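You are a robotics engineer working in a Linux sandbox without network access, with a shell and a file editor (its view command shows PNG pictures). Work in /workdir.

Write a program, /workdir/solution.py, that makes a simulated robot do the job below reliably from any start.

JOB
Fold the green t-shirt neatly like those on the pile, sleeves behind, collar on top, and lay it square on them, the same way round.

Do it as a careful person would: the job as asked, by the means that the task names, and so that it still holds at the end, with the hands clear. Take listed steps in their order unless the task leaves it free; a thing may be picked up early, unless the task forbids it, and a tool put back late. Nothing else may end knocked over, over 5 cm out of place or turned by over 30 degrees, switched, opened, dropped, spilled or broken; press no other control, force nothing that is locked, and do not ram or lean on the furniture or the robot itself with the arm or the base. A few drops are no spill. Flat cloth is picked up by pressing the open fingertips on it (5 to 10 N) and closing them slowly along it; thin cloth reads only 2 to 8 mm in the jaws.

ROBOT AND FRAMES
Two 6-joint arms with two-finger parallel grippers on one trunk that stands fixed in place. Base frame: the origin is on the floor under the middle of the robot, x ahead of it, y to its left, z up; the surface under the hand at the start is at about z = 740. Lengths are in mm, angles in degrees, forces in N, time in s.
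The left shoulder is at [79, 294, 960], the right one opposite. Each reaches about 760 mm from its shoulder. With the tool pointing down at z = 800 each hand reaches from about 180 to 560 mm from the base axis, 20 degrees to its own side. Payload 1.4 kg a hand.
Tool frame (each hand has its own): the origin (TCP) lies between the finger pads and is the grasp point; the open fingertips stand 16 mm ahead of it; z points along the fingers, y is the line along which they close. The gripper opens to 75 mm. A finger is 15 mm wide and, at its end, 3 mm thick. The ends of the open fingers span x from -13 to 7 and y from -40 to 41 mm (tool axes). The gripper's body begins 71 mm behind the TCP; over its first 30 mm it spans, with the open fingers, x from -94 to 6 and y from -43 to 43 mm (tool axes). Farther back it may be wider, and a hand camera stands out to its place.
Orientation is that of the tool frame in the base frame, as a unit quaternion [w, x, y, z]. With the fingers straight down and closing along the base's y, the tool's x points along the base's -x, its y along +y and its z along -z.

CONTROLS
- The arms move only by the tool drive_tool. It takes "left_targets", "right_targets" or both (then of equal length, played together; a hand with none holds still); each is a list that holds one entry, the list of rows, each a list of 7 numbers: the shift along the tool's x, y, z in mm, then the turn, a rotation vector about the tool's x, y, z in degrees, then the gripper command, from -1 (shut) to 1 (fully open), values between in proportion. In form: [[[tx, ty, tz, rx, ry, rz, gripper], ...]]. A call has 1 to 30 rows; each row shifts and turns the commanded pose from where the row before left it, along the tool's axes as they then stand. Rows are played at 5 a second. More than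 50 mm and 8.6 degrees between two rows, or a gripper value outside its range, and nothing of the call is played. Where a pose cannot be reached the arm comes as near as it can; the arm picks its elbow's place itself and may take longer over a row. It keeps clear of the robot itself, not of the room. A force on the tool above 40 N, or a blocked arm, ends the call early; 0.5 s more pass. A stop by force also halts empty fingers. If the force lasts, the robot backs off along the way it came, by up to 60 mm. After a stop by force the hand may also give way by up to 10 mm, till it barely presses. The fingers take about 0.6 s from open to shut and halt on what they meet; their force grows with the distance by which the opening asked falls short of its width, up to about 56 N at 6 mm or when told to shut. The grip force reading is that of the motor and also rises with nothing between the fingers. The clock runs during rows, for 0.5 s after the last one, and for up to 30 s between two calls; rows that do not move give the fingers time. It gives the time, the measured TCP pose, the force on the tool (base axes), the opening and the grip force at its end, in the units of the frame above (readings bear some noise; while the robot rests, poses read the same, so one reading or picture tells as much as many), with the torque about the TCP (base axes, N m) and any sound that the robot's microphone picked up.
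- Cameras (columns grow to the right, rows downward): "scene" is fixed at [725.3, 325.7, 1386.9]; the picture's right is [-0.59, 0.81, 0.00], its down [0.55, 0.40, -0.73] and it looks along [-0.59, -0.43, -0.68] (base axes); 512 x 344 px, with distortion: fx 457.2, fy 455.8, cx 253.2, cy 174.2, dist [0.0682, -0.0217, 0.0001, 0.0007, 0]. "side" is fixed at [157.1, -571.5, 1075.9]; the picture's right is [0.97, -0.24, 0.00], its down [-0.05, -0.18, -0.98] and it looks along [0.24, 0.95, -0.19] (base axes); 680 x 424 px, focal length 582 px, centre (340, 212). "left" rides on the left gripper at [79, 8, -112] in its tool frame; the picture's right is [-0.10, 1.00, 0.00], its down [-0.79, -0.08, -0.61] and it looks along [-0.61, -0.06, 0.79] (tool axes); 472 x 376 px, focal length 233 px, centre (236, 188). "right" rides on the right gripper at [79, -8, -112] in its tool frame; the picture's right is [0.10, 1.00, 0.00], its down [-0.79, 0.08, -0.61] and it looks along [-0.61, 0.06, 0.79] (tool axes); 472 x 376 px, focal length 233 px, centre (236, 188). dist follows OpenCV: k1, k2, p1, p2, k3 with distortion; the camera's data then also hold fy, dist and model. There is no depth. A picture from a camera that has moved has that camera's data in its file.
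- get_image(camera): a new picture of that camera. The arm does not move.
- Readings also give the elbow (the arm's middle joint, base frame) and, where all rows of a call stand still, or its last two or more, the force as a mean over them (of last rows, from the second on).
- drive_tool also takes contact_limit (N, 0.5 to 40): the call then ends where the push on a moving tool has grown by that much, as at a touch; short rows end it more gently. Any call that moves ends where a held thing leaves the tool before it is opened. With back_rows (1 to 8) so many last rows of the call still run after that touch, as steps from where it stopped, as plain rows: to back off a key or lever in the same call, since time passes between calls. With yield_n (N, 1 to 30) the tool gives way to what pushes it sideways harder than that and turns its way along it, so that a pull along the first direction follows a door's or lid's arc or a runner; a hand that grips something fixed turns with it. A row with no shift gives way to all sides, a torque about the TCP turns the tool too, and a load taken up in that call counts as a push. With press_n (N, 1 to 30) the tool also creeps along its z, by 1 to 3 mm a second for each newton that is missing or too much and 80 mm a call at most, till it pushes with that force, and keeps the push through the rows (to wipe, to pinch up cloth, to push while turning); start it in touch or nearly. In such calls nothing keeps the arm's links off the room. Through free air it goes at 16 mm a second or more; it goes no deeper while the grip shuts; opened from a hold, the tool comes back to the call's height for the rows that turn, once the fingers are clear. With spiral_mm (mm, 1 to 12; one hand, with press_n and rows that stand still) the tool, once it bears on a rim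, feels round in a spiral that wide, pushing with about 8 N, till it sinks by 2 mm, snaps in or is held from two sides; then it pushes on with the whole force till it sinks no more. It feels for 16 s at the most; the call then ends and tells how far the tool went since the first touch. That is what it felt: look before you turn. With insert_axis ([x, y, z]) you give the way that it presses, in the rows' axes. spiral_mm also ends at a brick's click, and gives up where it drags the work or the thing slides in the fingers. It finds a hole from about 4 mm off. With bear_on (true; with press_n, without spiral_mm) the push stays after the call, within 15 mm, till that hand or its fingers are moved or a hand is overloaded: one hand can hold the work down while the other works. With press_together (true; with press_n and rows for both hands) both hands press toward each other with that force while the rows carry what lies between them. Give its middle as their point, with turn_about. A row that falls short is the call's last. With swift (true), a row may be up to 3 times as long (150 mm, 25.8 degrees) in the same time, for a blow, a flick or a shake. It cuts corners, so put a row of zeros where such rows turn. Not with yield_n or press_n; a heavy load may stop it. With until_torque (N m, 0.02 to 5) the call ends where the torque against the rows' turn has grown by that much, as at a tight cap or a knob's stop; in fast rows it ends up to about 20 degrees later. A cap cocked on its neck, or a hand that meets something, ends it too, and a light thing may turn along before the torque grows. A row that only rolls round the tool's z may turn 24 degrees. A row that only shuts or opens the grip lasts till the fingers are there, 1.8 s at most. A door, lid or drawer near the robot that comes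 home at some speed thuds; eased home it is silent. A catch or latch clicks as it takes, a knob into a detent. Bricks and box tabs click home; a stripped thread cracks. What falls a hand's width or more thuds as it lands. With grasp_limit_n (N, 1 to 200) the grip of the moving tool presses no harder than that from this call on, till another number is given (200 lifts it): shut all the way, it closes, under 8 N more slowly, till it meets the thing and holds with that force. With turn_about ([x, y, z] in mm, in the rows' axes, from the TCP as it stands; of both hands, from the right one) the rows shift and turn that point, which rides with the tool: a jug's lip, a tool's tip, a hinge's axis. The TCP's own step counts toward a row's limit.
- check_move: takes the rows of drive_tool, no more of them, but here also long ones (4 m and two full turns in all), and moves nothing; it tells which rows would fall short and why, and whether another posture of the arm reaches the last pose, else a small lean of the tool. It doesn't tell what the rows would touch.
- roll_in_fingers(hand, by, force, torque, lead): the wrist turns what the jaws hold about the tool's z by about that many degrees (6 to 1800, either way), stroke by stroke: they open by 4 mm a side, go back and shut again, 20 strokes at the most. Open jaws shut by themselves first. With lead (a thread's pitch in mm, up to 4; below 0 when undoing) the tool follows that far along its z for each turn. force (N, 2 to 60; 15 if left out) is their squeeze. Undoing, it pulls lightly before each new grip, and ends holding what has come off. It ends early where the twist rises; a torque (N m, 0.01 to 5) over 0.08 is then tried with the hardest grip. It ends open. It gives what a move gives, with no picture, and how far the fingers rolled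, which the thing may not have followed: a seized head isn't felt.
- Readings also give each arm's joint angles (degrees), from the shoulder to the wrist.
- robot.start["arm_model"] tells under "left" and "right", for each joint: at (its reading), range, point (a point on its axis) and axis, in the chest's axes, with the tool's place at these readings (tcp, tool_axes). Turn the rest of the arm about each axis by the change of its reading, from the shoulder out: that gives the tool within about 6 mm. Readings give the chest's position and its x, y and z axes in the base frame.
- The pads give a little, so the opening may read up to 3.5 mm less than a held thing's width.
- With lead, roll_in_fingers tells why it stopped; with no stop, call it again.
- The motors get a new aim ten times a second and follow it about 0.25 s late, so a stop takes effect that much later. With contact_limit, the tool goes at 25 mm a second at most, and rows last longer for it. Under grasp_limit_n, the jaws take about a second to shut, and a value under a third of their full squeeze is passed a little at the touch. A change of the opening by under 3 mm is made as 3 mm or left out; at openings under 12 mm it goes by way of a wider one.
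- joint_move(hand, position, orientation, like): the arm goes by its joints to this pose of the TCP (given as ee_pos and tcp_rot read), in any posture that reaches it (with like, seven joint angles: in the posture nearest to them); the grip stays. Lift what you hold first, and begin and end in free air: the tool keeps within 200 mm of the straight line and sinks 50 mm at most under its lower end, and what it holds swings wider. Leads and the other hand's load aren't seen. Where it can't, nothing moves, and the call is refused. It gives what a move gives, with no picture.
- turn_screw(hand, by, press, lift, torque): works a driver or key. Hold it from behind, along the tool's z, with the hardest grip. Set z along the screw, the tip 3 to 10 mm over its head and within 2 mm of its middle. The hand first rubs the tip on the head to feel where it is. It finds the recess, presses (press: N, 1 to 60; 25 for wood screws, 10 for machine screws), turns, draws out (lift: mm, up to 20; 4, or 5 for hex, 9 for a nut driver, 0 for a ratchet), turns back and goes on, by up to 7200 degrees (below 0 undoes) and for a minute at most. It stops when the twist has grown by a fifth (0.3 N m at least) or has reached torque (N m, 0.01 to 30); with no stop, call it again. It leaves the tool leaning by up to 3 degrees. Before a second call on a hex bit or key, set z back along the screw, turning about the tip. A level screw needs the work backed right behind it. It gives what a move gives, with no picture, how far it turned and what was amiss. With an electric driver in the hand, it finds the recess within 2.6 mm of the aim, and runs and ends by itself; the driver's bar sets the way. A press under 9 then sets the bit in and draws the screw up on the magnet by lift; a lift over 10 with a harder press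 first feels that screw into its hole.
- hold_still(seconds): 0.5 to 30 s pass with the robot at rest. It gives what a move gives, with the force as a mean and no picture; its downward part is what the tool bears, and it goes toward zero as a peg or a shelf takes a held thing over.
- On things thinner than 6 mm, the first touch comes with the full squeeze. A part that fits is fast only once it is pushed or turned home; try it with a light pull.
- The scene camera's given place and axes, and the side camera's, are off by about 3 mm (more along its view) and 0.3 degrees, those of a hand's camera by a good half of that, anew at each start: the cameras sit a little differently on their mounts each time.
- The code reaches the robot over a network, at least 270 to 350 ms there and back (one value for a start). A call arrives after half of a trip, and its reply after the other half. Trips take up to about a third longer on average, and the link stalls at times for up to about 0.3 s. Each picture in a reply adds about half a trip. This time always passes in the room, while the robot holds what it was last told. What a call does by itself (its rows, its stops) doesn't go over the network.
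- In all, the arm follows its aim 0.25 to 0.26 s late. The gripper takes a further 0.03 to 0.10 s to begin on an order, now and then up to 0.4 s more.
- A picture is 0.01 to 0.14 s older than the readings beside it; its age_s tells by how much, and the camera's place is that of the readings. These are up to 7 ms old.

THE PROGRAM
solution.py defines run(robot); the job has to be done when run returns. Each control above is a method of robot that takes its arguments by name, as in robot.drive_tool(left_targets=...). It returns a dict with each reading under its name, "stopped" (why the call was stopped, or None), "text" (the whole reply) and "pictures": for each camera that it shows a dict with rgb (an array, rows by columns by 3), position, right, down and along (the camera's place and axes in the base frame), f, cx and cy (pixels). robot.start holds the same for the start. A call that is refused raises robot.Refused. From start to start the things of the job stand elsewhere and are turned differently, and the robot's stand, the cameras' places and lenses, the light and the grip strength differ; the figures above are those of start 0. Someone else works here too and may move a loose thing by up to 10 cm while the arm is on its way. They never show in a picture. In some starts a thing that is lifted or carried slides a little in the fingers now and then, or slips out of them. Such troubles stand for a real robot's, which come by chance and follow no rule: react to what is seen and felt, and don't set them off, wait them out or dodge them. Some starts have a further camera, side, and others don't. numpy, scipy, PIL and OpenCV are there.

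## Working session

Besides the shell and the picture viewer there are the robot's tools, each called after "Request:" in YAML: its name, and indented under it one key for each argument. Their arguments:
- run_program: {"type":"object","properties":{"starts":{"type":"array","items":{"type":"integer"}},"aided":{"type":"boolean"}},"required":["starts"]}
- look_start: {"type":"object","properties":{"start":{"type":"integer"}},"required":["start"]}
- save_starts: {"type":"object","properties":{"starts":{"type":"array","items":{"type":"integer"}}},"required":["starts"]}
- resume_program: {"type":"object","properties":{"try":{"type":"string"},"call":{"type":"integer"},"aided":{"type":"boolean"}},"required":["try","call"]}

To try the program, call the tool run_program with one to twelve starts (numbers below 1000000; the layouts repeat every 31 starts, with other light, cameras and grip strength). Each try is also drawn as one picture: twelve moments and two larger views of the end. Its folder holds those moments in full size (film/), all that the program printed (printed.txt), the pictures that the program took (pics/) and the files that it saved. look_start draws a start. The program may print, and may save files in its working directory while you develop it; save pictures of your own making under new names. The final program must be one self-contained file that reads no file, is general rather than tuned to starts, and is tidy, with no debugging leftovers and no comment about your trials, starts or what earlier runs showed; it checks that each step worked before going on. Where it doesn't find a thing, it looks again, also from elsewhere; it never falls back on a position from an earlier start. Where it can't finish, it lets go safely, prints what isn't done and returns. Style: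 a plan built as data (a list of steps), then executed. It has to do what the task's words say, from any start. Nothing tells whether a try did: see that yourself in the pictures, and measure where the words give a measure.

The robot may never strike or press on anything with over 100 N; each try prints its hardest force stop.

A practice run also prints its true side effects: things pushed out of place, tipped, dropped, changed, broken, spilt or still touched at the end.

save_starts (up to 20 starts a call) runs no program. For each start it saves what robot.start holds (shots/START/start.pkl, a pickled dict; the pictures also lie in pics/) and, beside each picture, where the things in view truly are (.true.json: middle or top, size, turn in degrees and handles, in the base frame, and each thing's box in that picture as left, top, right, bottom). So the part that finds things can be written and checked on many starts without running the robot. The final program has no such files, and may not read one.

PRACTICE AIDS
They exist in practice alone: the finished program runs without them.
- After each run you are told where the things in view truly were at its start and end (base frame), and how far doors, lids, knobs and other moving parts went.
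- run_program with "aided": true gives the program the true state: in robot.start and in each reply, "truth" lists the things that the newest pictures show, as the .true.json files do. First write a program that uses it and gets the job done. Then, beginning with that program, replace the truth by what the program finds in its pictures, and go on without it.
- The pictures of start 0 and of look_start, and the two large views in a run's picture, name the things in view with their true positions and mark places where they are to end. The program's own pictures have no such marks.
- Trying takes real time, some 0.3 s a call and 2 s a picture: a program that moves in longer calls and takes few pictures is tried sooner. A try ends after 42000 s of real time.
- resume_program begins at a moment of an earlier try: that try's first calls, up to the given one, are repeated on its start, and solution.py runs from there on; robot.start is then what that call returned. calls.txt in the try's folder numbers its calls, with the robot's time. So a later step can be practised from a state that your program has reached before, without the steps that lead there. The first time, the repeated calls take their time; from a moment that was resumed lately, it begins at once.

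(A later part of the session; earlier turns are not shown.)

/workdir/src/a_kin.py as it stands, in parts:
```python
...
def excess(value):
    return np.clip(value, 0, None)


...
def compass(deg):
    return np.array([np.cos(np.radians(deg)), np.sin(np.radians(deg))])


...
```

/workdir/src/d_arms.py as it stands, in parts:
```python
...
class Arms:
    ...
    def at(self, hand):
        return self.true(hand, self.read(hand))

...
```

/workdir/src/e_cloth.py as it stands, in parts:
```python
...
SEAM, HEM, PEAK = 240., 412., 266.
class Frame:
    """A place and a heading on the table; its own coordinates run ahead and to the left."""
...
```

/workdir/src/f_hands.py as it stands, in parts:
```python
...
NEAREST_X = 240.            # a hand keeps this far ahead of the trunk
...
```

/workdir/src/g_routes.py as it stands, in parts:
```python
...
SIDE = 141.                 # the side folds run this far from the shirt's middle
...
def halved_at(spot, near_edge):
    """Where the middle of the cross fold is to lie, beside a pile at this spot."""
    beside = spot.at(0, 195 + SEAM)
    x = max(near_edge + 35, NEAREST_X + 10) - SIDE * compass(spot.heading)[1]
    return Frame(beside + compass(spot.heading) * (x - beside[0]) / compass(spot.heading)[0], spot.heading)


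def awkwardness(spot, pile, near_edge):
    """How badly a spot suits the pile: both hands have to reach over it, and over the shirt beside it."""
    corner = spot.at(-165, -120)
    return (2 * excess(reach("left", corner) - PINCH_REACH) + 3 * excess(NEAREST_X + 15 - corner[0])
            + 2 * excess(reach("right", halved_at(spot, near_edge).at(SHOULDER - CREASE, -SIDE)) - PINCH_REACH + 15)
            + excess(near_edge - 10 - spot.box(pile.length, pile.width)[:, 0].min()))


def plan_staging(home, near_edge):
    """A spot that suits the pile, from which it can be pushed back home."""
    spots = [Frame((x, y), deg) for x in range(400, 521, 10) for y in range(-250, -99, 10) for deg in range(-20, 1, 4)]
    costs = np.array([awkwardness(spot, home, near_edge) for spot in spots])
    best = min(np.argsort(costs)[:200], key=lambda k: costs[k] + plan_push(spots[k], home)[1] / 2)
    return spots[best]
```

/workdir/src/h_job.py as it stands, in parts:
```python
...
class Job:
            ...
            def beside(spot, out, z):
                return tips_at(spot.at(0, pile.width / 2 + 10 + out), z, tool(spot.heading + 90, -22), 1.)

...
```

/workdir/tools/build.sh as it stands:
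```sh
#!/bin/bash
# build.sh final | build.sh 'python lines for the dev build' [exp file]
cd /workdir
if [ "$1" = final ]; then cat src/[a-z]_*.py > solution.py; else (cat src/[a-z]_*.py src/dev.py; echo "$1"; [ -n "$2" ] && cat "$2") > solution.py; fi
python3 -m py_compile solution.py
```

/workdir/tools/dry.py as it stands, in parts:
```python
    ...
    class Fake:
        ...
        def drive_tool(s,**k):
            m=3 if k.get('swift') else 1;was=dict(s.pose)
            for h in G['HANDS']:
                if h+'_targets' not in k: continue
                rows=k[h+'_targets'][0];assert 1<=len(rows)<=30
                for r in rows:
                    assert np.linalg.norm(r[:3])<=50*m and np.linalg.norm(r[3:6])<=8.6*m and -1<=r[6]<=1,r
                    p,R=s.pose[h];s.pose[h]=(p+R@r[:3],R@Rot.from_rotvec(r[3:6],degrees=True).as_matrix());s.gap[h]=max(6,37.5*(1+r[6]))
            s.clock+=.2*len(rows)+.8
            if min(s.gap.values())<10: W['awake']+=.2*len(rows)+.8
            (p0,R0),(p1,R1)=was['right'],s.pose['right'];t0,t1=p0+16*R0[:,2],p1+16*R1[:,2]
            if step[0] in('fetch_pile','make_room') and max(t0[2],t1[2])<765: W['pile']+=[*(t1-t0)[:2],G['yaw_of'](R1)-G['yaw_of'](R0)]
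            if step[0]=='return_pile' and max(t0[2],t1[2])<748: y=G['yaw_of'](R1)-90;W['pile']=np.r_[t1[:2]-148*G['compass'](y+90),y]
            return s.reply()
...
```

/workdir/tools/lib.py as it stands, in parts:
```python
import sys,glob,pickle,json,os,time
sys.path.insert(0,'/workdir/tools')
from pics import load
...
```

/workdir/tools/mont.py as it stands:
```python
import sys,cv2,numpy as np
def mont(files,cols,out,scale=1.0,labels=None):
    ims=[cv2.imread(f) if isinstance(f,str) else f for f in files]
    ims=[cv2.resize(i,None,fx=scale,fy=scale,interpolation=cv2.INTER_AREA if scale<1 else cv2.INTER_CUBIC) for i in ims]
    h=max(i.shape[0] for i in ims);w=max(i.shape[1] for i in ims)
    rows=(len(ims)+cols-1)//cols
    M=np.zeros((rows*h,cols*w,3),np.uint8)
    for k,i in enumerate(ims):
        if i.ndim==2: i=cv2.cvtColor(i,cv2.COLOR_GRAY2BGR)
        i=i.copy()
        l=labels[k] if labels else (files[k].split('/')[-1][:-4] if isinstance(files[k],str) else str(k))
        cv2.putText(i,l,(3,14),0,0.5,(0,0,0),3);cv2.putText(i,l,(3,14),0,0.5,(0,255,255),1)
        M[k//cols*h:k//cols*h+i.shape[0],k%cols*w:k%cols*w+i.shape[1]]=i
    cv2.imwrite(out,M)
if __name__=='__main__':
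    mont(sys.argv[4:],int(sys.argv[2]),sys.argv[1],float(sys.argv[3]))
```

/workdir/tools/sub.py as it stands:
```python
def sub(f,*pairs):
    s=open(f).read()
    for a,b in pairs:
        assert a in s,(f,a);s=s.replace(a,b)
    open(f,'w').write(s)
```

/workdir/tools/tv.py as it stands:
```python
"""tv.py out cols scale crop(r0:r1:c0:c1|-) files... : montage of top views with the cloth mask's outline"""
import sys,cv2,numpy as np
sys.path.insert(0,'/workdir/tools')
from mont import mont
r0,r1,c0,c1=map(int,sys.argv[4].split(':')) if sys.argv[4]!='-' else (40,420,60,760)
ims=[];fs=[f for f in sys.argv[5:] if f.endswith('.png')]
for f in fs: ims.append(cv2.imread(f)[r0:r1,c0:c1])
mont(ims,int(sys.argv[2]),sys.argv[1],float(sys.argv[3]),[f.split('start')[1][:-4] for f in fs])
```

```bash
cd /workdir && cat > /tmp/ed.py <<'EOF'
import sys; sys.path.insert(0,'/workdir/tools')
from sub import sub
sub('/workdir/src/g_routes.py',
('''    beside = spot.at(0, 195 + SEAM)
    x = max(near_edge + 35, NEAREST_X + 10) - SIDE * compass(spot.heading)[1]
    return Frame(beside + compass(spot.heading) * (x - beside[0]) / compass(spot.heading)[0], spot.heading)''',
'''    sleeve = Frame(spot.at(0, 195), min(spot.heading - 6, -17))
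    x = max(near_edge + 35, NEAREST_X + 10)
    return Frame(sleeve.at((x - sleeve.at(0, SEAM - SIDE)[0]) / compass(sleeve.heading)[0], SEAM), sleeve.heading)'''),
('''            + excess(near_edge - 10 -''','''            + abs(spot.heading + 10) + excess(near_edge - 10 -'''),
('for deg in range(-20, 1, 4)]','for deg in range(-18, 0, 4)]'))
sub('/workdir/tools/dry.py',("G['yaw_of'](R1)-G['yaw_of'](R0)]","(G['yaw_of'](R1)-G['yaw_of'](R0))*.72];W['pile'][:2]-=22*G['unit']((t1-t0)[:2])*(np.linalg.norm((t1-t0)[:2])>30)"))
EOF
python3 /tmp/ed.py && tools/build.sh 'LAST=8' && python3 tools/dry.py 0 4 11 12 17 19 2>&1 | tail -8; sed -n '/== fold_sides/,$p' /tmp/dry/x_start0/log.txt | grep -v ' n[0-9]*   *$' | cut -c1-230 | head -19
```

```text
0 sim 235 awake 108 cpu 7 [] staging [480, -200] -10.0;   home [-13, 239] -15
4 sim 234 awake 108 cpu 7 [] staging [440, -190] -10.0;   home [8, 285] -19
11 sim 236 awake 108 cpu 7 [] staging [440, -210] -10.0;   home [-22, 403] -11
12 sim 213 awake 98 cpu 6 [] staging [480, -200] -10.0;   home [-5, 217] 8
17 sim 258 awake 109 cpu 7 [] staging [480, -200] -10.0;   home [-53, 221] -19
19 sim 257 awake 108 cpu 7 [] staging [440, -190] -10.0;   home [66, 155] -11
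== fold_sides
pile [480, -199] -10 L347 W276 neck5 fill0.97
shirt [380, 283] -16.2 n1 sides [243.0, 231.0] back [96.0, 95.0, 96.0] front [241.0, 273.0, 245.0, 274.0, 238.0]
c192 195s r0 n3      | l [265, 169, 861] l5 e[0, 0, 0] F[0, 0, -2] g60.0
c194 196s r0 n3      | l [265, 169, 769] l5 e[0, 0, 0] F[0, 0, -2] g60.0
c195 199s r0 n11      | l [265, 169, 754] l5 e[0, 0, 0] F[0, 0, -2] g6.0
pinched [('left', [264, 170], -16, [0, 0], 6.0)]
c196 201s r0 n3      | l [266, 174, 771] l17 e[0, 0, 0] F[0, 0, -2] g6.0
c197 203s r0 n8      | r [536, 86, 857] l40 e[0, 0, 0] F[1, 0, 0] g67.5
c198 205s r0 n3      | r [536, 88, 769] l40 e[0, 0, 0] F[1, 0, 0] g67.5
c199 208s r0 n11      | r [536, 88, 745] l39 e[0, 0, 0] F[1, 0, 0] g6.0
pinched [('right', [546, 88], -1, [0, 0], 6.0)]
c200 210s r0 n6      | l [273, 207, 950] l17 e[0, 0, 0] F[0, 0, -2] g6.0 | r [537, 93, 946] l48 e[0, 0, 0] F[1, 0, 0] g6.0
c201 211s r0 n1      | l [264, 211, 950] l17 e[0, 0, 0] F[0, 0, -2] g6.0 | r [547, 89, 946] l48 e[0, 0, 0] F[1, 0, 0] g6.0
c202 212s r0 n1      | l [253, 215, 950] l17 e[0, 0, 0] F[0, 0, -2] g6.0 | r [557, 85, 946] l48 e[0, 0, 0] F[1, 0, 0] g6.0
# span 305
c203 216s r0 n18      | l [352, -94, 1279] l80 e[0, 0, 0] F[0, 0, -2] g6.0 | r [589, -279, 1278] l81 e[0, 0, 0] F[1, 0, 0] g6.0
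c204 219s r0 n10      | l [339, -29, 1080] l56 e[0, 0, 0] F[0, 0, -2] g6.0 | r [623, -98, 1079] l60 e[0, 0, 0] F[1, 0, 0] g6.0
c205 222s r0 n13      | l [297, -280, 811] l40 e[0, 0, 0] F[0, 0, -2] g6.0 | r [584, -342, 811] l40 e[0, 0, 0] F[1, 0, 0] g6.0
```

Request:
run_program:
  starts: [434,438,445,446]

```text
start 434: the program ran to its end; ended at 415 s after 288 calls; force stops 0; side effects: tee pile was pushed out of place; picture: runs/034_start434/film.png
truly, at the start (base frame, mm): green t-shirt middle [424.0, 78.0, 761.0], its own corners (two of the hem, then the upper outer ends) [[334.0, 193.0, 741.0], [448.0, 83.0, 745.0], [302.0, 122.0, 744.0], [417.0, 260.0, 741.0]], the middle of its top edge [537.0, 116.0, 741.0], 24% lying open
truly, at the end (base frame, mm): green t-shirt middle [420.0, 258.0, 748.0], its own corners (two of the hem, then the upper outer ends) [[613.0, 434.0, 742.0], [463.0, 35.0, 742.0], [393.0, 8.0, 741.0], [566.0, 503.0, 741.0]], the middle of its top edge [604.0, 190.0, 742.0], 48% lying open; folded green t-shirt middle [499.0, -199.0, 769.0], turned -94.0 degrees; folded green t-shirt middle [504.0, -201.0, 749.0], turned -96.0 degrees
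Not done: fold the sides and sleeves behind, onto the pile (the fingers did not get hold of the cloth).
rs did not get hold of the cloth; c244 left hand out of reach, approached as far as the arm can: row 4 (row 4; c284 right hand out of reach, approached as far as the arm can: row 1 (row ; c285 right hand out of reach, approached as far as the arm can: row 1 (row ; fold_sides Again the fingers did not get hold of the cloth; c286 left hand out of reach, approached as far as the arm can: row 3 (row 3; home [-2, 235] -11

start 438: the program ran to its end; ended at 322 s after 221 calls; force stops 0; side effects: tee pile was pushed out of place; picture: runs/034_start438/film.png
truly, at the start (base frame, mm): green t-shirt middle [377.0, 16.0, 761.0], its own corners (two of the hem, then the upper outer ends) [[294.0, 136.0, 741.0], [401.0, 20.0, 745.0], [257.0, 67.0, 744.0], [380.0, 197.0, 741.0]], the middle of its top edge [492.0, 46.0, 741.0], 24% lying open
truly, at the end (base frame, mm): green t-shirt middle [458.0, -222.0, 795.0], its own corners (two of the hem, then the upper outer ends) [[598.0, -251.0, 781.0], [571.0, -302.0, 781.0], [481.0, -206.0, 808.0], [533.0, -241.0, 780.0]], the middle of its top edge [627.0, -268.0, 781.0], 27% lying open; folded green t-shirt middle [454.0, -224.0, 769.0], turned -102.0 degrees; folded green t-shirt middle [457.0, -220.0, 749.0], turned -105.0 degrees
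span 543; span 435; staging [440, -210] -10.0; span 318; stack [462, -222] -12 L369 W273 neck-6 fill0.98; home [27, 252] -22

start 445: the program ran to its end; ended at 317 s after 227 calls; force stops 0; side effects: tee pile was pushed out of place; picture: runs/034_start445/film.png
truly, at the start (base frame, mm): green t-shirt middle [506.0, -82.0, 761.0], its own corners (two of the hem, then the upper outer ends) [[386.0, 1.0, 741.0], [527.0, -70.0, 745.0], [376.0, -76.0, 744.0], [445.0, 89.0, 741.0]], the middle of its top edge [602.0, -12.0, 741.0], 24% lying open
truly, at the end (base frame, mm): green t-shirt middle [443.0, -203.0, 797.0], its own corners (two of the hem, then the upper outer ends) [[514.0, -244.0, 782.0], [476.0, -162.0, 800.0], [503.0, -165.0, 806.0], [537.0, -198.0, 783.0]], the middle of its top edge [652.0, -205.0, 781.0], 30% lying open; folded green t-shirt middle [489.0, -215.0, 769.0], turned -87.0 degrees; folded green t-shirt middle [493.0, -209.0, 749.0], turned -90.0 degrees
span 545; span 426; staging [440, -210] -10.0; span 313; stack [472, -215] 2 L388 W287 neck6 fill0.95; home [26, 392] 1

start 446: the program ran to its end; ended at 285 s after 201 calls; force stops 0; side effects: tee pile was pushed out of place; picture: runs/034_start446/film.png
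truly, at the start (base frame, mm): green t-shirt middle [407.0, 17.0, 761.0], its own corners (two of the hem, then the upper outer ends) [[277.0, 84.0, 741.0], [426.0, 32.0, 745.0], [278.0, 6.0, 744.0], [324.0, 179.0, 741.0]], the middle of its top edge [494.0, 99.0, 741.0], 24% lying open; folded green t-shirt middle [495.0, -427.0, 769.0], turned -107.0 degrees; folded green t-shirt middle [498.0, -416.0, 749.0], turned -109.0 degrees
truly, at the end (base frame, mm): green t-shirt middle [482.0, -203.0, 793.0], its own corners (two of the hem, then the upper outer ends) [[589.0, -225.0, 780.0], [551.0, -308.0, 796.0], [539.0, -209.0, 805.0], [534.0, -193.0, 780.0]], the middle of its top edge [658.0, -241.0, 781.0], 29% lying open; folded green t-shirt middle [501.0, -212.0, 769.0], turned -99.0 degrees; folded green t-shirt middle [505.0, -211.0, 749.0], turned -101.0 degrees
span 523; span 417; staging [480, -200] -10.0; span 313; stack [496, -205] -13 L360 W286 neck8 fill0.97; home [11, 211] 5
```

```bash
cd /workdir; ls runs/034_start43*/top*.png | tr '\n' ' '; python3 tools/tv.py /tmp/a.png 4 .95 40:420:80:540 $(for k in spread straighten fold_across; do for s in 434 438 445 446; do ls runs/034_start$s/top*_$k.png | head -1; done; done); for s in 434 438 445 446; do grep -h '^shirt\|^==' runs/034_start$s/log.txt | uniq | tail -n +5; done
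```

```text
runs/034_start434/top00_calibrate.png runs/034_start434/top01_draw_heap_near.png runs/034_start434/top02_spread.png runs/034_start434/top03_straighten.png runs/034_start434/top04_fold_across.png runs/034_start434/top05_fetch_pile.png runs/034_start434/top06_fold_sides.png runs/034_start434/top07_fold_sides.png runs/034_start438/top00_calibrate.png runs/034_start438/top01_draw_heap_near.png runs/034_start438/top02_spread.png runs/034_start438/top03_straighten.png runs/034_start438/top04_fold_across.png runs/034_start438/top05_fetch_pile.png runs/034_start438/top06_fold_sides.png shirt [517, 10] -92.8 n2 sides [235.0, 213.0] back [401.0, 388.0, 365.0] front [161.0, 175.0, 166.0, 176.0, 177.0]
== straighten
shirt [517, 10] -92.8 n2 sides [235.0, 213.0] back [401.0, 388.0, 365.0] front [161.0, 175.0, 166.0, 176.0, 177.0]
shirt [438, 26] -85.5 n2 sides [226.0, 226.0] back [410.0, 411.0, 408.0] front [181.0, 193.0, 170.0, 178.0, 185.0]
== fold_across
shirt [438, 26] -85.5 n2 sides [226.0, 226.0] back [410.0, 411.0, 408.0] front [181.0, 193.0, 170.0, 178.0, 185.0]
shirt [379, 276] -16.6 n1 sides [235.0, 235.0] back [107.0, 102.0, 97.0] front [239.0, 268.0, 253.0, 262.0, 238.0]
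== fetch_pile
== fold_sides
shirt [379, 276] -16.6 n1 sides [234.0, 236.0] back [107.0, 102.0, 95.0] front [239.0, 269.0, 253.0, 261.0, 236.0]
shirt [372, 260] -14.6 n2 sides [207.0, 230.0] back [114.0, 109.0, 105.0] front [207.0, 253.0, 252.0, 259.0, 235.0]
shirt [368, 259] -16.2 n1 sides [190.0, 233.0] back [113.0, 108.0, 107.0] front [223.0, 265.0, 254.0, 267.0, 238.0]
shirt [526, -11] -91.2 n2 sides [229.0, 202.0] back [413.0, 408.0, 403.0] front [226.0, 249.0, 229.0, 242.0, 216.0]
== straighten
shirt [526, -11] -91.2 n2 sides [229.0, 202.0] back [413.0, 408.0, 403.0] front [226.0, 249.0, 229.0, 242.0, 216.0]
shirt [459, 6] -86.2 n2 sides [236.0, 222.0] back [420.0, 422.0, 421.0] front [227.0, 251.0, 234.0, 255.0, 227.0]
== fold_across
shirt [459, 6] -86.2 n2 sides [236.0, 222.0] back [420.0, 422.0, 421.0] front [227.0, 251.0, 234.0, 255.0, 227.0]
shirt [373, 262] -17.9 n1 sides [244.0, 239.0] back [102.0, 104.0, 99.0] front [241.0, 265.0, 254.0, 255.0, 234.0]
== fetch_pile
== fold_sides
shirt [373, 262] -17.9 n1 sides [244.0, 240.0] back [102.0, 103.0, 100.0] front [241.0, 265.0, 255.0, 255.0, 235.0]
shirt [516, -6] -91.7 n2 sides [237.0, 206.0] back [402.0, 396.0, 378.0] front [231.0, 234.0, 207.0, 199.0, 189.0]
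== straighten
shirt [516, -6] -91.7 n2 sides [237.0, 206.0] back [402.0, 396.0, 378.0] front [231.0, 234.0, 207.0, 199.0, 189.0]
shirt [464, -2] -86.9 n2 sides [232.0, 224.0] back [417.0, 416.0, 402.0] front [227.0, 238.0, 206.0, 202.0, 196.0]
== fold_across
shirt [464, -2] -86.9 n2 sides [232.0, 224.0] back [417.0, 416.0, 402.0] front [227.0, 238.0, 206.0, 202.0, 196.0]
shirt [401, 255] -16.8 n1 sides [230.0, 193.0] back [103.0, 101.0, 94.0] front [242.0, 268.0, 257.0, 276.0, 242.0]
== fetch_pile
== fold_sides
shirt [401, 255] -16.8 n1 sides [229.0, 193.0] back [102.0, 101.0, 94.0] front [241.0, 268.0, 257.0, 274.0, 242.0]
shirt [521, 48] -93.7 n3 sides [222.0, 221.0] back [406.0, 383.0, 364.0] front [223.0, 241.0, 200.0, 201.0, 185.0]
== straighten
shirt [521, 48] -93.7 n3 sides [222.0, 221.0] back [406.0, 383.0, 364.0] front [223.0, 241.0, 200.0, 201.0, 185.0]
shirt [452, 71] -86.1 n3 sides [225.0, 232.0] back [409.0, 408.0, 408.0] front [226.0, 245.0, 214.0, 217.0, 202.0]
== fold_across
shirt [452, 71] -86.1 n3 sides [225.0, 232.0] back [409.0, 408.0, 408.0] front [226.0, 245.0, 214.0, 217.0, 202.0]
shirt [379, 270] -17.4 n1 sides [238.0, 238.0] back [103.0, 103.0, 99.0] front [230.0, 249.0, 242.0, 245.0, 223.0]
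== fetch_pile
== fold_sides
shirt [379, 269] -17.3 n1 sides [238.0, 239.0] back [103.0, 103.0, 99.0] front [230.0, 249.0, 242.0, 245.0, 225.0]
```

View /tmp/a.png

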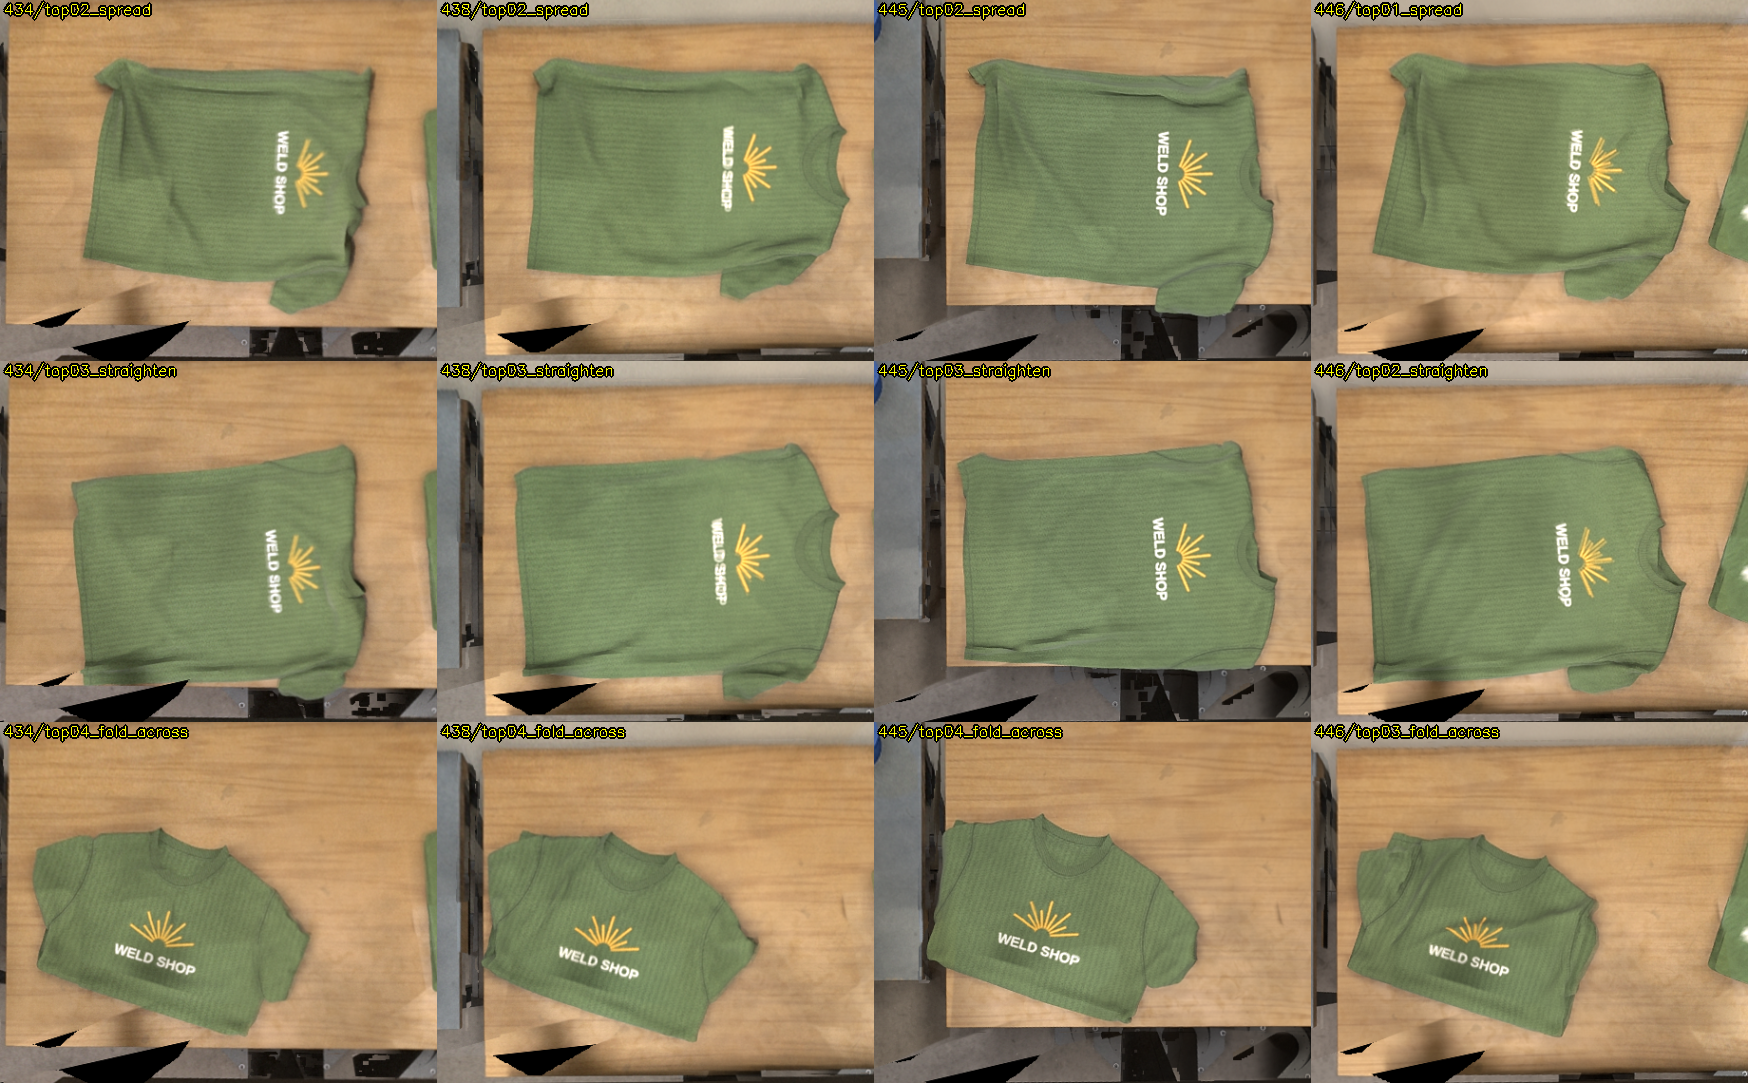

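```bash
cd /workdir && ls && wc -l src/*.py && ls runs | tail -20
```

```text
__pycache__
exp
layouts.pkl
old
pics
runs
shapes.pkl
shots
solution.py
src
start0
tools
v
  136 src/a_kin.py
  246 src/c_eyes.py
  189 src/d_arms.py
  124 src/dev.py
  191 src/e_cloth.py
  127 src/f_hands.py
   82 src/g_routes.py
  315 src/h_job.py
   53 src/i_plan.py
 1463 total
029_start323
029_start341
029_start349
030_start322
030_start349
030_start386
030_start387
030_start388
030_start389
030_start391
030_start392
031_start403
031_start407
031_start415
032_start407
033_start407
034_start434
034_start438
034_start445
034_start446
```

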